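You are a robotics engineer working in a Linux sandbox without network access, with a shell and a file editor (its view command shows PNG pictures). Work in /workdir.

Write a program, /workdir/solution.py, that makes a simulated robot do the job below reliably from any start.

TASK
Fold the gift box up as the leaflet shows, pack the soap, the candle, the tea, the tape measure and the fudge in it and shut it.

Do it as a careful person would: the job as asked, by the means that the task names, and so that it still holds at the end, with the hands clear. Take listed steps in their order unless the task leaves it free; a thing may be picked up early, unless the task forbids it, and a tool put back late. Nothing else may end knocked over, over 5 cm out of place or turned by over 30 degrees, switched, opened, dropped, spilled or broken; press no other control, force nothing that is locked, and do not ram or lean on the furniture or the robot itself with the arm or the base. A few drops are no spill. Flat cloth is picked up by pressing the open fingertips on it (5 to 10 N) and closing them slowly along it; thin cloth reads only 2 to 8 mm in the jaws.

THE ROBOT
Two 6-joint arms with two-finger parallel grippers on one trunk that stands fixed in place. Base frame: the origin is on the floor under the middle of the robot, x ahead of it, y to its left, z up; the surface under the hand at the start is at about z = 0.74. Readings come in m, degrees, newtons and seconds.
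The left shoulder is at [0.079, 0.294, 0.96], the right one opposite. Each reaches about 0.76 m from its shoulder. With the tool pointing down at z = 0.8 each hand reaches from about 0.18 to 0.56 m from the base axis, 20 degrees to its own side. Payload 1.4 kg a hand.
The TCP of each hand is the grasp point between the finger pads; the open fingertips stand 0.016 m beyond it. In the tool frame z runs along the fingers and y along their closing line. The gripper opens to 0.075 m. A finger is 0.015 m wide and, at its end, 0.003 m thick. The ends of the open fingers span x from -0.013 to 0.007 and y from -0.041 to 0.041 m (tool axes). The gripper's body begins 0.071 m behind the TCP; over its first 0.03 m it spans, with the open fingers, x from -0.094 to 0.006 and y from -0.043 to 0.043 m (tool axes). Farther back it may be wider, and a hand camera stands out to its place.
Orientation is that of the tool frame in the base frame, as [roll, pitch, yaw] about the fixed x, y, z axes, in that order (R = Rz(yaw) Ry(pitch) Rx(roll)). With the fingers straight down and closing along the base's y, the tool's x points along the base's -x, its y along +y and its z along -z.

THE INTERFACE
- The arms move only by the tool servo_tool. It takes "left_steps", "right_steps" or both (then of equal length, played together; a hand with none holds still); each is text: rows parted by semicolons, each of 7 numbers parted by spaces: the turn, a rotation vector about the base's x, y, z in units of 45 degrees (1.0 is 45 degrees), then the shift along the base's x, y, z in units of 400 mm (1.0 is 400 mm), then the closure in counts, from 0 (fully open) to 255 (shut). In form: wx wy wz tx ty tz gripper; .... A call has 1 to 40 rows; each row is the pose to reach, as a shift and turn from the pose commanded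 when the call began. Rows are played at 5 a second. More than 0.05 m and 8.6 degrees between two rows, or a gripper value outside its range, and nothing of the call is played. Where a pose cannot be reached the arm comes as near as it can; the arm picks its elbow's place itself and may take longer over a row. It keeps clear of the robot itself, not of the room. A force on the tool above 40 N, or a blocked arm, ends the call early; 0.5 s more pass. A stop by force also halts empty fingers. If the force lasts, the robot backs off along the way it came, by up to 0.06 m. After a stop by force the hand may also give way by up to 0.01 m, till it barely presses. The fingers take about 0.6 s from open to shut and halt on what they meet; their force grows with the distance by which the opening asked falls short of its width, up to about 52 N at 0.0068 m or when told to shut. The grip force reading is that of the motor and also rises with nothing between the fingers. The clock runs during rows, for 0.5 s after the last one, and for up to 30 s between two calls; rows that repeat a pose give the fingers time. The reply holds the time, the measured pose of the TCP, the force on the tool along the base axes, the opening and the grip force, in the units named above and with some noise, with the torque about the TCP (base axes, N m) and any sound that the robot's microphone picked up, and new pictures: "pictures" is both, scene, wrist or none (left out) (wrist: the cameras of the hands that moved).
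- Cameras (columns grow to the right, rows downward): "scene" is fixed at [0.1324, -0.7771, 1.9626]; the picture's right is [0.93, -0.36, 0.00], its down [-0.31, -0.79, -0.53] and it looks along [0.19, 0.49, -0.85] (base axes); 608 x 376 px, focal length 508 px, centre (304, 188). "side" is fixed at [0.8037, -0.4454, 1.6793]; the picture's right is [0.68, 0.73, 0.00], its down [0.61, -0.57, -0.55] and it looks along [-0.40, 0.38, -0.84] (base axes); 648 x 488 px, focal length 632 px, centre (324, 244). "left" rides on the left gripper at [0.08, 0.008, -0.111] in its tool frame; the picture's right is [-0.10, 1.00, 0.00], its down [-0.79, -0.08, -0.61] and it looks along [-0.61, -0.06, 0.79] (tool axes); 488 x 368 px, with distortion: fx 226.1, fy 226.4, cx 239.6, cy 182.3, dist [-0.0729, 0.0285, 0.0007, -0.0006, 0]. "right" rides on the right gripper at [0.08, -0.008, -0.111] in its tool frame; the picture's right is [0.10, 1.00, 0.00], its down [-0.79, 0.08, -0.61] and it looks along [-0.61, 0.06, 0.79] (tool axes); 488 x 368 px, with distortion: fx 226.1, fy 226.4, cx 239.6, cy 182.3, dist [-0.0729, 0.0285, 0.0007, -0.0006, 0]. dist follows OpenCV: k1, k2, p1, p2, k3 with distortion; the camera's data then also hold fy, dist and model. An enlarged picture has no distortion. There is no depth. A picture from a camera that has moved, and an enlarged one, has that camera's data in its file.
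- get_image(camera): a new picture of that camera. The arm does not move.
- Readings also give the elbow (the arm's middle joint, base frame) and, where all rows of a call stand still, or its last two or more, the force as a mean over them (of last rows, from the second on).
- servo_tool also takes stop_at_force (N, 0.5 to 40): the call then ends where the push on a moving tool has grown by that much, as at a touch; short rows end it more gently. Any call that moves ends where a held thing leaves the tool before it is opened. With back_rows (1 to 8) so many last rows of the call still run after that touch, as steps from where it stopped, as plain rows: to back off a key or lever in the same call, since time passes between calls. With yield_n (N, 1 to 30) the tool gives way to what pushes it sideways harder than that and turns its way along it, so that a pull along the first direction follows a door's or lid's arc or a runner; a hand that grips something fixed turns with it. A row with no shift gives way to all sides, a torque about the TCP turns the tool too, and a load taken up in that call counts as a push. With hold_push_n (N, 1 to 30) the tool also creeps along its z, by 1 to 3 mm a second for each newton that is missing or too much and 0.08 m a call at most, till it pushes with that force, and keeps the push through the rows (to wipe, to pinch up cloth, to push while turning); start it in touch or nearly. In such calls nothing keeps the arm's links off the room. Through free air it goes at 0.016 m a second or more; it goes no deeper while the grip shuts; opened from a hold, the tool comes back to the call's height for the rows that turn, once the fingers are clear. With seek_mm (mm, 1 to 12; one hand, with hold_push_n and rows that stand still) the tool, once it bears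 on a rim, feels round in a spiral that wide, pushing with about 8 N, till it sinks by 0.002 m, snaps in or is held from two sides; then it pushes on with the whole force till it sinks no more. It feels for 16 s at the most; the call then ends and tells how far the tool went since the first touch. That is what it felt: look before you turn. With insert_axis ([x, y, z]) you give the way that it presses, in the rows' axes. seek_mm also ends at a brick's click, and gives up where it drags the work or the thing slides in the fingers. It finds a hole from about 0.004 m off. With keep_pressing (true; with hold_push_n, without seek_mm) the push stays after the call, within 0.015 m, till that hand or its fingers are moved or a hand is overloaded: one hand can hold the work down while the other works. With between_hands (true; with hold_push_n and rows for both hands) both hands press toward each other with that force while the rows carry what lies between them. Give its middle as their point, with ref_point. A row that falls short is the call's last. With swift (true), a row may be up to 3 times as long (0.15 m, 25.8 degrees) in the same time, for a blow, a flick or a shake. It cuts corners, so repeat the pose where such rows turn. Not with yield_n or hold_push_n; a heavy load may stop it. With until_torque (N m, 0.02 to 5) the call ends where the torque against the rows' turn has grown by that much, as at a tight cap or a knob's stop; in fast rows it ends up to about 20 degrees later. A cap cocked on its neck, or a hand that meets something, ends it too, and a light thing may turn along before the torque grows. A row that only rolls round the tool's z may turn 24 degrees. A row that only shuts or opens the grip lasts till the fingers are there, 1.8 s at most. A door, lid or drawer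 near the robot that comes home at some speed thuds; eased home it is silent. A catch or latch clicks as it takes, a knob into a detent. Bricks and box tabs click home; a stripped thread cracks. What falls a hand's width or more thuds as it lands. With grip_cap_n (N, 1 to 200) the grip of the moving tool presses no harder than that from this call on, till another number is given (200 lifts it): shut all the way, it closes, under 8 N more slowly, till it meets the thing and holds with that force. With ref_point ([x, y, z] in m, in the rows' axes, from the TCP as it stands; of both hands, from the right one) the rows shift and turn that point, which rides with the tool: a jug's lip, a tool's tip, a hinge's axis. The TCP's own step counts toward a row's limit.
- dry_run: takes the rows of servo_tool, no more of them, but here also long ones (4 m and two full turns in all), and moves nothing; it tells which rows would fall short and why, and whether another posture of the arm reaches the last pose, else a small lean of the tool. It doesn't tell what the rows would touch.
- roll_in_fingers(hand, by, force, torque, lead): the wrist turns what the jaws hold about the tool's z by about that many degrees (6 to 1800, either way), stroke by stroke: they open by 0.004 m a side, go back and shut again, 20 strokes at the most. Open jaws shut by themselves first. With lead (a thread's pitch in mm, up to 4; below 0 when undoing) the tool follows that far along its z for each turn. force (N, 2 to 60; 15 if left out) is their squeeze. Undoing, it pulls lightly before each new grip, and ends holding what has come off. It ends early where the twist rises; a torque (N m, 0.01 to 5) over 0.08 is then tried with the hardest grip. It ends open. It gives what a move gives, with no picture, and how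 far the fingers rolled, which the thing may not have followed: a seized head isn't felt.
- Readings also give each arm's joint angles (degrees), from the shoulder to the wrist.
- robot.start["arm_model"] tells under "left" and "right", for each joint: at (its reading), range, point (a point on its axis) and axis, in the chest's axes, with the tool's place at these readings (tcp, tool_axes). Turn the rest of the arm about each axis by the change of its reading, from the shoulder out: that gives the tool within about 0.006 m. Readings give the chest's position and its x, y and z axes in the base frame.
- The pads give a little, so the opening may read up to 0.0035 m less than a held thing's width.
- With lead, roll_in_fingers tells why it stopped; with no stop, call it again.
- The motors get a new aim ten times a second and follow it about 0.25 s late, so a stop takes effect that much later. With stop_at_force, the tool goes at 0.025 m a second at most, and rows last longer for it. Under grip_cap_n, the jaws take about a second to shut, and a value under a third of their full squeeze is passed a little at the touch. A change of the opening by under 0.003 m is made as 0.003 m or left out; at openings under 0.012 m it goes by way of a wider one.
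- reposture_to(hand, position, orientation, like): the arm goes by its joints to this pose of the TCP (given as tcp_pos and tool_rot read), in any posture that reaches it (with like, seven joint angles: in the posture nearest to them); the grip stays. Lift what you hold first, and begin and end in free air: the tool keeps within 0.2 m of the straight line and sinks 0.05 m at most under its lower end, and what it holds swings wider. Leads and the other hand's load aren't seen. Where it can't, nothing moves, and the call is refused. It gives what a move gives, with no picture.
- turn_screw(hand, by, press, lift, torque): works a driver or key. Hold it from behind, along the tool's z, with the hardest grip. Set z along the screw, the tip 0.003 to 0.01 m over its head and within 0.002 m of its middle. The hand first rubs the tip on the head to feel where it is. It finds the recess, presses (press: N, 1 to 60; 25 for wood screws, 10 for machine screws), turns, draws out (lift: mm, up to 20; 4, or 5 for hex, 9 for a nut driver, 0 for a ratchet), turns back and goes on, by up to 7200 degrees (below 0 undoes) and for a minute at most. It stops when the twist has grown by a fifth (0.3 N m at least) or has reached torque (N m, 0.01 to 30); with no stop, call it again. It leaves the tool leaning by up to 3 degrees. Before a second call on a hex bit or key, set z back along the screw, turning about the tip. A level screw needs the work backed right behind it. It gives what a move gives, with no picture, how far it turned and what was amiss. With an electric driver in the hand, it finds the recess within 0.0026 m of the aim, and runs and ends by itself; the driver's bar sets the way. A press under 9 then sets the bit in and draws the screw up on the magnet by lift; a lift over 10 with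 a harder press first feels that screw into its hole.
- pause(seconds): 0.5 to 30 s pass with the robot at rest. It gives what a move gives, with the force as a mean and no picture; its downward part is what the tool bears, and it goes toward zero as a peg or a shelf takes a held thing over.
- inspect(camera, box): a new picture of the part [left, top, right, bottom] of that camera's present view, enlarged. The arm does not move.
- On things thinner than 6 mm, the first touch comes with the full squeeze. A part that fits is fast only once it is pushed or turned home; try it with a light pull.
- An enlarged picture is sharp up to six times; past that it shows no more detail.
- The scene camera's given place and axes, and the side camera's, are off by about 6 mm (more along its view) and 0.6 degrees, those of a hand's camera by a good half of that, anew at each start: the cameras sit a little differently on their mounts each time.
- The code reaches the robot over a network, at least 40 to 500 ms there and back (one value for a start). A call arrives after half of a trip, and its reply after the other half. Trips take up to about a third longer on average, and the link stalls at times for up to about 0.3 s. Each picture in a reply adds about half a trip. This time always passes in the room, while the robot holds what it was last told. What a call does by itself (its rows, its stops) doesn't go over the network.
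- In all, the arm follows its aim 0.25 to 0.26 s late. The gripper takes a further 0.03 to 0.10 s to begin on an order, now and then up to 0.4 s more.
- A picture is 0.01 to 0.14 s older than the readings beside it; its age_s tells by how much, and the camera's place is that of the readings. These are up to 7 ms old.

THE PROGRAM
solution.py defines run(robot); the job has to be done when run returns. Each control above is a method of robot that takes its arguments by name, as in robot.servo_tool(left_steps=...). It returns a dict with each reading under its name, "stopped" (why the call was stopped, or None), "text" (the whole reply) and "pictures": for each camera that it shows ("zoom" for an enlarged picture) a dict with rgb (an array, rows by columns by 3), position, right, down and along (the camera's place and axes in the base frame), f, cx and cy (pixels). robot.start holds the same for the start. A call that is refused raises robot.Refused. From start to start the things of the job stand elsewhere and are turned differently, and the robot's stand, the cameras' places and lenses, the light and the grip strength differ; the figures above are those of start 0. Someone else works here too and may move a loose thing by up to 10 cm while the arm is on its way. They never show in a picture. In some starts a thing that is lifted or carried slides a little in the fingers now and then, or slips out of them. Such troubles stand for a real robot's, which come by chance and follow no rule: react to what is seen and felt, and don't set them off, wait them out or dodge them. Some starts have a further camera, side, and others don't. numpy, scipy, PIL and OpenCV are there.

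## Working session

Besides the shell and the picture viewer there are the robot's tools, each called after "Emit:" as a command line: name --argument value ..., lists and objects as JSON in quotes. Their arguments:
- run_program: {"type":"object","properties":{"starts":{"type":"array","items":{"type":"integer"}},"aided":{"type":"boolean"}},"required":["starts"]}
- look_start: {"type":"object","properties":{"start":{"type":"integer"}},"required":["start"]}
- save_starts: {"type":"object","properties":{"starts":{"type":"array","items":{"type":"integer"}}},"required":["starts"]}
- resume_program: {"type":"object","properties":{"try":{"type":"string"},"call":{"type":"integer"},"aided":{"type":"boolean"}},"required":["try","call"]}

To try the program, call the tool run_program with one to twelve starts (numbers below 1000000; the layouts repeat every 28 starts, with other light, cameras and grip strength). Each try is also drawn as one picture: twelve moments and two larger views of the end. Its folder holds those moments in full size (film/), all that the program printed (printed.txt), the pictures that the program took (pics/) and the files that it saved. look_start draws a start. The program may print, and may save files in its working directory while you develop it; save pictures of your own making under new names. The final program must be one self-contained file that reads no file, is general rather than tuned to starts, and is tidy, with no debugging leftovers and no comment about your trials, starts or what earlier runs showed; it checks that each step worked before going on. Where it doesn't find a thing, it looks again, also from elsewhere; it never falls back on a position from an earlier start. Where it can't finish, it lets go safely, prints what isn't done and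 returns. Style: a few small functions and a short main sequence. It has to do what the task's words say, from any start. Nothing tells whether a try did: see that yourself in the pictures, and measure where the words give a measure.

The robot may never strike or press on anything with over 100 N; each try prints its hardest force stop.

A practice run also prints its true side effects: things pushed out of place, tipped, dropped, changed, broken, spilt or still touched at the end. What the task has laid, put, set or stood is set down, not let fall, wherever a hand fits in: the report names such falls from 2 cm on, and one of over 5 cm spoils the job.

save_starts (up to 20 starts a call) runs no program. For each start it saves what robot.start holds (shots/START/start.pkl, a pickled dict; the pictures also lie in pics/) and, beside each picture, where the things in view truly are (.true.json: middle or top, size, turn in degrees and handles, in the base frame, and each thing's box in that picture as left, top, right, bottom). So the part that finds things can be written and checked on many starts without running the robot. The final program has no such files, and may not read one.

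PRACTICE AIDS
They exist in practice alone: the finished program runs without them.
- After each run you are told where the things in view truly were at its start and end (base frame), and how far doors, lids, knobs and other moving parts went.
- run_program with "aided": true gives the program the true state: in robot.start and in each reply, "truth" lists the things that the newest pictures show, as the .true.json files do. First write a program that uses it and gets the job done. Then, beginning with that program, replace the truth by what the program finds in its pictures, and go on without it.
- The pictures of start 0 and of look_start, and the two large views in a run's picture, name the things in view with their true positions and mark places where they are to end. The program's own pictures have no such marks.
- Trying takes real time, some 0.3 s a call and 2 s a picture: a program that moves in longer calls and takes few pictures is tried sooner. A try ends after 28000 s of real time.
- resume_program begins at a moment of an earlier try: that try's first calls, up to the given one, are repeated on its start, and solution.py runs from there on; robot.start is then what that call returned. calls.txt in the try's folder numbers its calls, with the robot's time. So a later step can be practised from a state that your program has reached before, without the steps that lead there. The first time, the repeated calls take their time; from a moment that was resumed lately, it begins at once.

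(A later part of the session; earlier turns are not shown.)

```bash
cd /workdir; for d in $(ls -d runs/* | tail -8); do echo $d; cat $d/out.txt | tr '\n' ' '; echo; done
```

```text
runs/065_start28
3.7 1798328823.9672015 6.3 1798328828.9265618 9.0 1798328834.6399326 11.7 1798328840.618165 37.9 1798328865.1227486 
runs/065_start29
3.6 1798328867.97753 5.9 1798328872.9640212 8.2 1798328879.360192 10.6 1798328883.5736191 36.4 1798328900.9516013 
runs/065_start30
3.6 1798328826.9386797 5.8 1798328831.1949215 8.1 1798328836.6984289 10.3 1798328843.9244611 36.0 1798328868.3839562 
runs/065_start31
2.5 1798328826.2670069 5.1 1798328830.6808772 7.8 1798328836.5817008 10.4 1798328843.8410795 36.5 1798328868.2020137 
runs/065_start32
2.3 1798328871.8105423 5.0 1798328876.231796 7.8 1798328881.2064052 10.6 1798328884.946135 36.8 1798328900.9363246 
runs/065_start33
3.7 1798328827.040296 6.1 1798328831.6042607 8.6 1798328837.221144 11.1 1798328843.6966858 37.0 1798328868.1774054 
runs/065_start34
3.3 1798328873.2258465 6.0 1798328877.3638284 8.8 1798328882.5235908 11.4 1798328885.9298196 37.6 1798328904.3579006 
runs/065_start35
3.4 1798328874.72329 5.7 1798328878.7604613 8.0 1798328883.136495 10.4 1798328886.314518 36.1 1798328901.3871267 
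```

```bash
cd /workdir; sed -n '1,/CHECKPOINT RS/p' runs/064_start8/out.txt | cut -c1-130 | grep -v NOTE; for r in 046 047; do echo $r; grep -e pressed -e top -e look runs/${r}_start8/out.txt | cut -c1-130; done
```

```text
spot [0.376 0.041] -172 score 12.0 (here 0.6)
drag 11/11 by -40,-45 -40,271
[56 147s] look  | box 9,-5,-1 | l -32,-52,76 d 0,2,3 F -1,0,-1 w 0.0 f 37 | r -36,258,74 d -2,-5,1 F 1,-1,-1 w 0.0 f 42
[62 162s] pressed LS inside 12 to 39 lean 29  | box 0,0,-0 | l -110,-61,2 d 2,-1,-0 F -1,1,25 w 74.6 f 0
[63 169s] closed  | box 0,0,-0 | l -105,-63,2 d 7,-3,-0 F -1,2,26 w 64.0 f 17
[64 173s] top  | box -1,0,-0 | l -97,-59,17 d 4,1,-2 F -3,2,13 w 43.5 f 0
[67 178s] look  | box 0,0,-0 | l -90,-58,93 d -2,2,5 F 0,-0,-1 w 74.2 f 0
[72 188s] pressed LS inside 12 to 39 lean 29  | box 0,0,-0 | l -110,-62,3 d 2,-2,0 F -1,1,24 w 74.2 f 0
[73 196s] closed  | box 0,0,-0 | l -105,-63,2 d 7,-3,-0 F -0,0,26 w 63.4 f 14
[74 199s] top  | box 0,0,-0 | l -97,-60,17 d 4,-0,-1 F -3,1,12 w 43.5 f 0
[77 205s] look  | box 2,1,-0 | l -88,-61,91 d 0,-1,3 F 0,-0,-1 w 74.2 f 0
[82 215s] pressed LS inside 12 to 39 lean 29  | box 0,0,-0 | l -110,-61,2 d 2,-1,-0 F 1,1,26 w 74.2 f 0
[83 222s] closed  | box 0,0,-0 | l -106,-62,2 d 6,-2,-1 F 2,0,26 w 63.0 f 15
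[84 226s] top LS=9.0 | box 1,-0,-0 | l -100,-59,17 d -0,1,-1 F -4,1,14 w 44.8 f 0
[87 232s] look  | box 2,1,-0 | l -91,-60,89 d -3,-0,1 F 0,-1,-1 w 74.2 f 0
[92 242s] pressed LS inside 18 to 58 lean 36  | box 0,0,-0 | l -101,-34,3 d 4,-4,-0 F 0,1,25 w 74.2 f 0
[93 248s] closed LS=10.2 | box 0,0,-0 | l -100,-34,4 d 2,-4,1 F -1,1,18 w 70.4 f 11
[94 252s] top LS=19.5 | box 4,1,1 | l -95,-32,26 d -2,-2,3 F -5,0,13 w 57.9 f 0
[97 258s] look  | box 7,1,1 | l -75,-31,95 d -0,-1,3 F 0,-0,-1 w 74.9 f 0
[102 268s] pressed LS inside 20 to 72 lean 37  | box 0,0,0 | l -101,-2,3 d 3,-2,-0 F 0,1,25 w 74.6 f 0
[103 275s] closed LS=20.7 | box 0,0,0 | l -99,-2,4 d 0,-2,1 F -2,1,17 w 69.1 f 10
[104 279s] top LS=62.9 | box 5,1,1 | l -94,2,25 d -5,2,3 F -4,1,14 w 53.1 f 0
[107 285s] look LS=30.1 | box 9,2,1 | l -74,4,96 d -2,4,3 F -0,-0,-2 w 74.9 f 0
[112 295s] pressed LS inside 24 to 90 lean 38  | box 0,0,0 | l -96,-3,2 d 4,-3,-1 F -1,2,26 w 74.9 f 0
[113 298s] closed LS=34.8 | box 1,-0,0 | l -96,-2,5 d 0,-2,2 F 2,0,18 w 61.8 f 6
[114 302s] top LS=75.0 | box 10,1,1 | l -88,0,22 d -6,0,2 F -5,2,13 w 44.8 f 4
[117 308s] look LS=37.2 | box 15,2,1 | l -69,-1,91 d -1,-1,-2 F -0,-1,-1 w 74.9 f 0
[122 318s] pressed LS inside 27 to 125 lean 38  | box 0,0,-0 | l -96,-1,3 d 1,-1,0 F 1,-0,25 w 74.9 f 0
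[123 320s] closed LS=46.1 | box 0,0,-0 | l -90,-1,4 d 3,-1,1 F -1,2,20 w 62.4 f 3
[124 327s] top LS=127.8 | box 0,0,-0 | l -71,0,14 d -2,0,1 F -3,1,19 w 20.8 f 0
[127 334s] look LS=67.5 | box 2,-0,-0 | l -65,1,94 d -1,1,1 F -0,-1,-2 w 74.9 f 0
[132 344s] pressed LS inside 47 to 148 lean 30  | box 0,0,-0 | l -73,-2,3 d 4,-2,0 F -2,0,25 w 74.9 f 0
[133 346s] closed LS=77.6 | box 0,0,-0 | l -67,-3,4 d 6,-3,1 F -1,1,19 w 60.2 f 1
[134 352s] top LBE=-16.6 LFE=-16.6 LS=142.4 | box 1,1,-0 | l -58,-0,15 d -6,-0,3 F -3,2,19 w 26.2 f 5
[137 359s] look LBE=-2.4 LFE=-2.4 LS=78.9 | box 10,2,1 | l -53,2,93 d -1,2,4 F 0,0,-2 w 74.9 f 0
[142 368s] pressed LS inside 56 to 156 lean 30  | box 0,0,0 | l -63,-5,3 d 5,-5,0 F 0,0,26 w 74.9 f 0
[143 370s] closed LS=91.0 | box 0,0,0 | l -57,-4,4 d 7,-4,1 F -3,2,19 w 63.4 f 10
[144 376s] top LBE=-26.0 LFE=-25.7 LS=147.8 | box 2,1,0 | l -49,-5,14 d -7,-5,3 F -3,-1,22 w 26.2 f 6
[147 383s] look LBE=-7.7 LFE=-7.6 LS=84.5 | box 11,2,0 | l -41,-6,89 d 2,-6,-0 F 1,-1,-1 w 74.9 f 0
CHECKPOINT LS 147
spot [0.421 0.021] -172 score 12.0 (here -99.0)
drag 11/11 by -40,-45 -40,271
[154 417s] look LS=78.7 | box 13,-1,4 | l -53,-41,76 d -1,2,3 F 1,-0,-1 w 0.0 f 40 | r -51,272,73 d -1,-1,0 F 1,-1,-2 w 0.0 f 41
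[160 431s] pressed RS inside 12 to 39 lean 29  | box 0,0,-0 | l 111,29,2 d -1,-1,-0 F -0,0,25 w 74.9 f 0
[161 439s] closed  | box 5,-0,-1 | l 109,28,2 d -3,-2,-0 F 0,0,25 w 58.9 f 15
[162 443s] top RS=12.4 | box 5,-0,-1 | l 108,29,19 d 8,-1,0 F 4,2,21 w 44.8 f 0
[165 448s] look  | box 4,0,-1 | l 87,24,90 d -2,2,2 F 0,0,-1 w 73.9 f 0
[170 458s] pressed RS inside 19 to 54 lean 30  | box 0,0,0 | l 107,-1,2 d 1,-1,-1 F 1,2,26 w 73.9 f 0
[171 460s] closed  | box 0,0,0 | l 100,1,4 d -1,1,1 F 2,-0,24 w 64.3 f 14
[172 464s] top RS=53.4 | box 0,0,0 | l 95,0,21 d 1,0,1 F 4,-0,25 w 57.6 f 0
[175 469s] look RS=23.9 | box 0,0,0 | l 80,-6,90 d -0,3,1 F 1,0,-1 w 74.9 f 0
[180 478s] pressed RS inside 22 to 69 lean 30  | box 0,0,0 | l 105,-4,3 d 2,-4,-0 F 1,1,25 w 74.9 f 0
[181 481s] closed  | box 0,0,0 | l 98,-3,3 d -0,-3,0 F 2,1,22 w 62.1 f 12
[182 485s] top RS=63.8 | box 0,0,0 | l 93,-2,20 d 4,-2,2 F 3,-0,23 w 54.4 f 3
[185 490s] look RS=30.1 | box 0,0,0 | l 79,-8,90 d 1,1,2 F -0,-1,-0 w 74.9 f 0
[190 500s] pressed RS inside 24 to 76 lean 29  | box 0,0,0 | l 105,-8,1 d 4,-8,-2 F 2,1,26 w 74.9 f 0
[191 502s] closed  | box 0,0,0 | l 97,-6,3 d 1,-6,0 F 2,-0,25 w 62.1 f 0
[192 506s] top RS=65.7 | box 0,0,0 | l 94,-6,20 d 7,-6,2 F 5,0,23 w 52.2 f 3
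[195 512s] look RS=32.7 | box 0,0,0 | l 78,-11,91 d 1,-3,3 F -0,1,-0 w 74.9 f 0
[200 521s] pressed RS inside 25 to 82 lean 30  | box 0,0,0 | l 100,-1,2 d 1,-1,-1 F 1,1,26 w 74.9 f 0
[201 524s] closed RS=35.6 | box 0,0,0 | l 93,-0,3 d -2,-0,0 F -0,1,23 w 62.7 f 8
[202 528s] top RS=81.2 | box 0,0,0 | l 86,1,19 d 2,1,2 F 5,1,23 w 48.6 f 0
[205 533s] look RS=40.3 | box 0,0,0 | l 72,-8,89 d -2,0,0 F -0,0,-2 w 74.6 f 0
[210 543s] pressed RS inside 29 to 117 lean 30  | box 0,0,0 | l 99,-5,3 d 4,-5,0 F 1,1,24 w 74.6 f 0
[211 545s] closed  | box 1,-0,0 | l 91,-3,4 d -0,-3,1 F 1,0,23 w 62.1 f 0
[212 551s] top RS=112.5 | box 1,-0,0 | l 75,-4,14 d 5,-4,3 F 5,0,23 w 25.9 f 0
[215 557s] look RS=59.0 | box 1,-0,0 | l 71,-10,91 d 1,-2,3 F 1,-1,-1 w 74.9 f 0
[220 567s] pressed RS inside 40 to 136 lean 30  | box 0,0,0 | l 84,1,3 d 0,1,0 F 1,2,24 w 74.9 f 0
[221 569s] closed RS=59.8 | box 1,-0,0 | l 77,3,4 d -2,3,1 F 1,1,20 w 62.7 f 0
[222 575s] top RBE=-2.5 RFE=-2.5 RS=135.7 | box 1,-0,0 | l 62,1,14 d 3,1,3 F 7,0,22 w 26.9 f 4
[225 581s] look RBE=-1.2 RFE=-1.2 RS=71.7 | box 1,-0,0 | l 58,-7,92 d -1,2,3 F 0,-1,0 w 74.9 f 0
[230 591s] pressed RS inside 50 to 156 lean 30  | box 0,0,0 | l 75,-2,2 d 1,-2,-1 F 1,1,28 w 74.9 f 0
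[231 593s] closed  | box 0,0,0 | l 69,-0,3 d -1,-0,-0 F 2,0,24 w 62.7 f 0
[232 599s] top RBE=-18.3 RFE=-18.3 RS=143.4 | box 0,0,0 | l 58,-1,15 d 10,-1,4 F 5,1,23 w 24.0 f 6
[235 606s] look RBE=-3.8 RFE=-3.9 RS=80.8 | box -0,-1,0 | l 50,-7,90 d 1,1,2 F 1,1,-2 w 74.9 f 0
CHECKPOINT RS 235
046
[56 146s] look  | box 6,-4,0 | l -30,-52,76 d 2,2,3 F 1,0,-2 w 0.0 f 38 | r -34,258,77 d -1,-4,4 F 0,-1,-1 w 0.0 f 42
[63 160s] pressed LS inside 12 to 39 lean 29  | box 0,0,0 | l -108,-64,-4 d 4,-4,-5 F 1,1,24 w 74.2 f 0
[65 171s] top LS=8 | box 0,0,0 | l -91,-65,9 d 9,-5,-9 F -3,2,16 w 45.8 f 0
[69 176s] look LS=8 | box 0,0,0 | l -86,-62,59 d 2,-2,1 F -1,1,-0 w 73.9 f 0
[75 186s] pressed LS inside 19 to 61 lean 38 LS=8 | box 0,0,0 | l -103,-29,-2 d 2,1,-5 F -3,2,25 w 73.9 f 0
[77 197s] top LS=20 | box 6,1,0 | l -86,-31,15 d 5,-1,-8 F -5,2,13 w 56.3 f 0
[81 203s] look LS=20 | box 7,1,1 | l -73,-31,63 d -1,-1,4 F -1,1,-1 w 74.6 f 0
[87 213s] pressed LS inside 22 to 76 lean 38 LS=20 | box 0,0,0 | l -97,-3,-3 d 5,-3,-6 F -2,3,25 w 74.6 f 0
[89 220s] top LS=60 | box 8,2,0 | l -85,-3,13 d 2,-3,-9 F -6,2,13 w 51.5 f 3
[93 226s] look LS=29 | box 12,2,1 | l -67,-4,59 d 3,-4,-1 F 0,1,-1 w 74.9 f 0
[99 236s] pressed LS inside 25 to 88 lean 37 LS=29 | box 0,0,-0 | l -97,-2,-2 d 2,-2,-5 F 0,-1,25 w 74.9 f 0
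[101 248s] top LS=79 | box 6,-0,-0 | l -81,-2,12 d 1,-2,-8 F -6,3,13 w 46.4 f 3
[105 254s] look LS=40 | box 8,1,-0 | l -69,-1,58 d -2,-1,-1 F -1,2,-1 w 74.9 f 0
[111 264s] pressed LS inside 31 to 128 lean 38 LS=40 | box 0,0,-0 | l -90,-3,-2 d 4,-3,-5 F 1,1,25 w 74.9 f 0
[113 272s] top LBE=-2 LFE=-2 LS=136 | box 0,0,-0 | l -59,-4,3 d 7,-4,-9 F -0,2,21 w 21.4 f 4
[117 279s] look LS=72 | box 0,0,-0 | l -61,-0,58 d 0,-0,-1 F -1,1,-1 w 73.3 f 0
[123 289s] pressed LS inside 52 to 156 lean 30 LS=72 | box 0,0,-0 | l -71,-0,-1 d 1,-0,-4 F -0,2,25 w 73.3 f 0
[125 297s] top LBE=-16 LFE=-16 LS=144 | box 0,0,-0 | l -49,-2,5 d -3,-2,-6 F -3,1,20 w 24.3 f 6
[129 304s] look LBE=-4 LFE=-3 LS=81 | box 7,2,1 | l -47,-0,60 d 0,-0,2 F -1,3,-1 w 73.9 f 0
[135 314s] pressed LS inside 52 to 154 lean 30 LBE=-4 LFE=-3 LS=81 | box 0,0,0 | l -71,0,-1 d 1,0,-4 F -0,2,25 w 73.9 f 0
[137 321s] top LBE=-22 LFE=-22 LS=146 | box -1,0,0 | l -48,-2,4 d -1,-2,-7 F -2,0,21 w 26.2 f 6
[141 328s] look LBE=-9 LFE=-9 LS=84 | box 4,0,0 | l -49,2,59 d -2,2,2 F -1,2,-0 w 74.9 f 0
[148 359s] look LBE=-9 LFE=-9 LS=77 | box 7,0,3 | l -51,-46,76 d 0,-2,3 F 0,-1,-1 w 0.0 f 40 | r -51,269,77 d -2,-3,4 F 1,-1,-1 w 
[155 373s] pressed RS inside 12 to 39 lean 29 LFE=-9 LS=77 | box 0,0,0 | l 117,-6,-2 d 5,-6,-3 F -3,0,27 w 74.2 f 0
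[157 384s] top LBE=-9 LFE=-9 LS=77 RS=12 | box 3,0,0 | l 104,-4,12 d 3,-4,-7 F 1,3,21 w 45.4 f 0
[161 389s] look LBE=-9 LFE=-9 LS=77 RS=12 | box 2,1,0 | l 88,-9,61 d -1,-1,4 F -1,0,-2 w 74.6 f 0
[167 398s] pressed RS inside 20 to 54 lean 30 LFE=-9 LS=77 RS=12 | box 0,0,0 | l 110,-8,-2 d 6,-8,-5 F 3,1,27 w 74.2 f 0
[169 404s] top LBE=-9 LFE=-9 LS=77 RS=50 | box 0,0,0 | l 92,-3,14 d -1,-3,-6 F 2,0,23 w 58.9 f 0
[173 409s] look LBE=-9 LFE=-9 LS=77 RS=22 | box 0,0,0 | l 80,-9,56 d 1,-1,-1 F 1,1,-1 w 73.6 f 0
[179 418s] pressed RS inside 22 to 67 lean 30 LBE=-9 LFE=-9 LS=77 RS=22 | box 0,0,0 | l 107,-5,-1 d 5,-5,-4 F -0,1,22 w 73.6 f 0
[181 424s] top LBE=-9 LFE=-9 LS=77 RS=66 | box 1,-0,0 | l 89,-1,14 d -1,-1,-5 F 2,1,23 w 55.0 f 0
[185 430s] look LBE=-9 LFE=-9 LS=77 RS=31 | box 1,-0,0 | l 77,-6,59 d -0,2,2 F -0,0,-1 w 74.2 f 0
[191 439s] pressed RS inside 26 to 80 lean 30 LBE=-9 LFE=-9 LS=77 RS=31 | box 0,0,0 | l 103,-4,-1 d 5,-4,-4 F -0,2,23 w 74.2 f 0
[193 446s] top LBE=-9 LFE=-9 LS=77 RS=77 | box 1,-0,0 | l 84,0,13 d -0,0,-5 F 2,0,23 w 50.9 f 0
[197 451s] look LBE=-9 LFE=-9 LS=77 RS=38 | box 1,-0,0 | l 74,-4,59 d -0,5,2 F -0,-1,-0 w 73.9 f 0
[203 460s] pressed RS inside 29 to 118 lean 30 LBE=-9 LFE=-9 LS=77 RS=38 | box 0,0,0 | l 102,-7,-1 d 7,-7,-4 F -0,-0,25 w 73.6 f 0
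[205 468s] top LBE=-9 LFE=-9 LS=77 RS=112 | box 1,-0,0 | l 72,-2,6 d 2,-2,-5 F 4,1,22 w 25.0 f 0
[209 475s] look LBE=-9 LFE=-9 LS=77 RS=58 | box 1,-0,0 | l 71,-8,62 d 0,1,4 F -0,-0,-1 w 74.9 f 0
[215 484s] pressed RS inside 42 to 156 lean 30 LBE=-9 LFE=-9 LS=77 RS=58 | box 0,0,0 | l 90,-5,-2 d 8,-5,-5 F -0,2,22 w 74.9 f 0
[217 494s] top LBE=-9 LFE=-9 LS=77 RBE=-9 RFE=-9 RS=139 | box 1,-0,0 | l 61,-3,5 d 7,-3,-5 F 4,3,21 w 18.6 f 6
[221 501s] look LBE=-9 LFE=-9 LS=77 RS=76 | box 1,-0,0 | l 58,-6,62 d 1,2,5 F 0,0,-1 w 74.6 f 0
[227 510s] pressed RS inside 52 to 156 lean 30 LBE=-9 LFE=-9 LS=77 RS=76 | box 0,0,0 | l 80,-39,-2 d 8,-9,-5 F 2,0,27 w 74.6 f 0
[229 519s] top LBE=-9 LFE=-9 LS=77 RBE=-16 RFE=-16 RS=142 | box 1,-0,0 | l 52,-34,7 d 6,-4,-4 F 2,2,23 w 24.3 f 6
[233 525s] look LBE=-9 LFE=-9 LS=77 RS=81 | box 0,0,0 | l 48,-40,58 d 1,-1,1 F -1,1,-2 w 74.2 f 0
[239 534s] pressed RS inside 52 to 154 lean 30 LBE=-9 LFE=-9 LS=77 RS=81 | box 0,0,0 | l 80,-34,-1 d 8,-4,-4 F 0,-0,25 w 74.2 f 0
[241 542s] top LBE=-9 LFE=-9 LS=77 RBE=-17 RFE=-17 RS=142 | box 2,-0,0 | l 51,-30,7 d 5,-0,-4 F 4,1,22 w 26.2 f 5
[245 549s] look LBE=-9 LFE=-9 LS=77 RBE=-2 RFE=-2 RS=83 | box 2,-0,0 | l 52,-37,61 d 5,2,4 F 0,-1,-0 w 74.9 f 0
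[251 559s] pressed RS inside 52 to 156 lean 30 LBE=-9 LFE=-9 LS=77 RBE=-2 RFE=-2 RS=83 | box 0,0,0 | l 79,-35,-1 d 7,-5,-4 F 1,1,2
[253 567s] top LBE=-9 LFE=-9 LS=77 RBE=-23 RFE=-23 RS=145 | box 1,-0,0 | l 50,-31,7 d 5,-1,-4 F 2,3,20 w 23.4 f 6
[257 574s] look LBE=-9 LFE=-9 LS=77 RBE=-7 RFE=-7 RS=85 | box 1,-0,0 | l 47,-37,59 d -0,1,2 F 1,1,-1 w 73.9 f 0
047
[148 359s] look LBE=-9 LFE=-9 LS=77 | box 7,1,3 | l -52,-47,76 d -0,-2,3 F 1,-0,-1 w 0.0 f 40 | r -52,269,77 d -3,-3,4 F -0,-1,-0 
[155 373s] pressed RS inside 12 to 39 lean 29  | box 0,0,0 | l 116,-3,-2 d 4,-3,-3 F -2,1,26 w 74.2 f 0
[157 384s] top RS=34 | box 3,-1,0 | l 104,-1,13 d 4,-1,-6 F 2,3,20 w 47.0 f 6
[160 389s] look RS=13 | box 2,-0,0 | l 87,-8,89 d -2,0,1 F 2,-0,-0 w 74.2 f 0
[166 399s] pressed RS inside 20 to 55 lean 30  | box 0,0,0 | l 109,-5,-1 d 5,-5,-4 F 2,1,25 w 74.2 f 0
[168 405s] top RS=50 | box 0,0,0 | l 91,-2,15 d -2,-2,-5 F 2,1,23 w 59.2 f 0
[171 410s] look RS=21 | box 0,0,0 | l 81,-8,90 d 2,0,1 F 1,0,-1 w 73.9 f 0
[177 419s] pressed RS inside 22 to 67 lean 30  | box 0,0,0 | l 106,-3,-2 d 4,-3,-5 F 0,0,23 w 73.9 f 0
  NOTE 178 stopped in row 9 (left hand): the force on the tool passed its limit at 40 N (the readings are from after the stop); th
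stopped in row 9 (left hand): the force on the tool passed its limit at 40 N (the readings are from after the stop); the commanded
[180 425s] look  | box -1,-1,0 | l 103,-9,69 d 5,-2,-1 F 0,-0,-1 w 74.9 f 0
[186 433s] pressed RS inside 22 to 67 lean 30  | box 0,0,0 | l 107,-7,-3 d 5,-7,-6 F 2,0,26 w 74.9 f 0
[188 440s] top RS=64 | box 0,0,0 | l 88,-2,14 d -1,-2,-5 F 3,-0,24 w 56.0 f 0
[191 445s] look RS=29 | box 0,0,0 | l 79,-10,89 d 2,-2,1 F 0,-1,-1 w 74.6 f 0
[197 454s] pressed RS inside 25 to 78 lean 30  | box 0,0,0 | l 107,-12,-5 d 8,-12,-8 F 2,2,26 w 74.6 f 0
[199 461s] top RS=68 | box 0,0,0 | l 89,-6,13 d 4,-6,-5 F 2,1,25 w 51.8 f 1
[202 466s] look RS=33 | box 0,0,0 | l 76,-10,86 d 2,-2,-3 F -0,0,-1 w 74.9 f 0
[208 476s] pressed RS inside 27 to 117 lean 30  | box 0,0,0 | l 104,-7,-2 d 7,-7,-5 F 1,-0,26 w 74.9 f 0
[210 484s] top RS=110 | box 1,-0,0 | l 76,-2,6 d 4,-2,-5 F 5,1,21 w 22.7 f 0
[213 491s] look RS=56 | box 1,-0,0 | l 75,-9,92 d 3,-1,4 F 0,1,-1 w 74.2 f 0
[219 501s] pressed RS inside 41 to 154 lean 30  | box 0,0,0 | l 91,-7,-4 d 7,-7,-7 F 1,-0,26 w 74.2 f 0
[221 510s] top RBE=-8 RFE=-8 RS=138 | box 0,0,0 | l 59,-2,5 d 4,-2,-5 F 3,2,22 w 19.8 f 6
[224 517s] look RBE=-0 RFE=-0 RS=74 | box 0,0,0 | l 61,-10,87 d 2,-2,-1 F -1,1,-1 w 74.9 f 0
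[230 527s] pressed RS inside 52 to 154 lean 30  | box 0,0,0 | l 83,-42,-4 d 11,-12,-7 F 2,1,28 w 74.9 f 0
[232 535s] top RBE=-13 RFE=-14 RS=141 | box 0,0,0 | l 51,-36,7 d 5,-6,-5 F 2,3,24 w 25.3 f 5
[235 542s] look RBE=-0 RFE=-0 RS=78 | box 0,0,0 | l 51,-42,86 d 4,-4,-3 F 0,-1,-1 w 74.6 f 0
[241 551s] pressed RS inside 52 to 155 lean 30  | box 0,0,0 | l 79,-35,-1 d 7,-5,-4 F 0,1,24 w 74.6 f 1
[243 559s] top RBE=-16 RFE=-16 RS=142 | box 1,-0,0 | l 52,-31,7 d 6,-1,-4 F 3,3,22 w 25.0 f 5
[246 566s] look RBE=-2 RFE=-2 RS=81 | box 1,-0,0 | l 46,-41,94 d -1,-2,5 F 0,-0,-1 w 74.9 f 0
[257 601s] look RS=81 | box -1,0,-1 | l 56,-121,71 d 3,-1,-0 F 0,-0,-1 w 0.0 f 38 | r 30,171,-1 d 0,1,-4 F -1,-0,23 w 59.5 f 0
[263 615s] look RS=81 | box -1,0,-0 | l 54,-118,70 d 2,0,-2 F -1,-0,-0 w 0.0 f 38 | r 28,172,-1 d 0,1,-4 F -1,-1,23 w 59.5 f 0
[269 630s] look RS=81 | box -1,0,-0 | l 54,-118,70 d 2,1,-1 F 0,-0,-1 w 0.0 f 38 | r 29,171,-1 d 0,1,-4 F -1,-0,22 w 59.5 f 0
```

```bash
cd /workdir; ls runs/060_start8/pics | tail -12; ls runs/065_start30/pics; head -5 runs/060_start8/calls.txt | cut -c1-200; python3 - <<'E'
import cv2, numpy as np, glob
fs=sorted(glob.glob('/workdir/runs/060_start8/pics/*_right.png'))+sorted(glob.glob('/workdir/runs/064_start8/pics/*_left.png'))
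print(len(fs), [f[-14:] for f in fs[-8:]])
a=sorted(glob.glob('/workdir/runs/064_start8/pics/*_left.png')); b=sorted(glob.glob('/workdir/runs/060_start8/pics/*_right.png'))
print(len(a),len(b))
sel=[a[-22],a[-9],a[-4],b[-1]]
ims=[cv2.resize(cv2.imread(f)[:300],None,fx=2,fy=2,interpolation=cv2.INTER_CUBIC) for f in sel]
cv2.imwrite('/workdir/tmp/m.png', np.vstack([np.hstack(ims[:2]),np.hstack(ims[2:])]))
E
```

```text
572_right.json
572_right.png
575_scene.json
575_scene.png
582_right.json
582_right.png
585_scene.json
585_scene.png
592_right.json
592_right.png
595_scene.json
595_scene.png
000_left.json
000_left.png
000_right.json
000_right.png
000_scene.json
000_scene.png
000_side.json
000_side.png
001_left.json
001_left.png
001_right.json
001_right.png
002_left.json
002_left.png
002_right.json
002_right.png
004_left.json
004_left.png
004_right.json
004_right.png
005_left.json
005_left.png
005_right.json
005_right.png
005_scene.json
005_scene.png
1 3.6 s servo_tool
2 6.3 s servo_tool
3 7.4 s servo_tool
4 9.2 s servo_tool
5 15.7 s servo_tool
14 ['/532_right.png', '/542_right.png', '/552_right.png', '/562_right.png', '/572_right.png', '/582_right.png', '/592_right.png', 's/066_left.png']
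1 13Traceback (most recent call last):
  File "<stdin>", line 6, in <module>
IndexError: list index out of range
```

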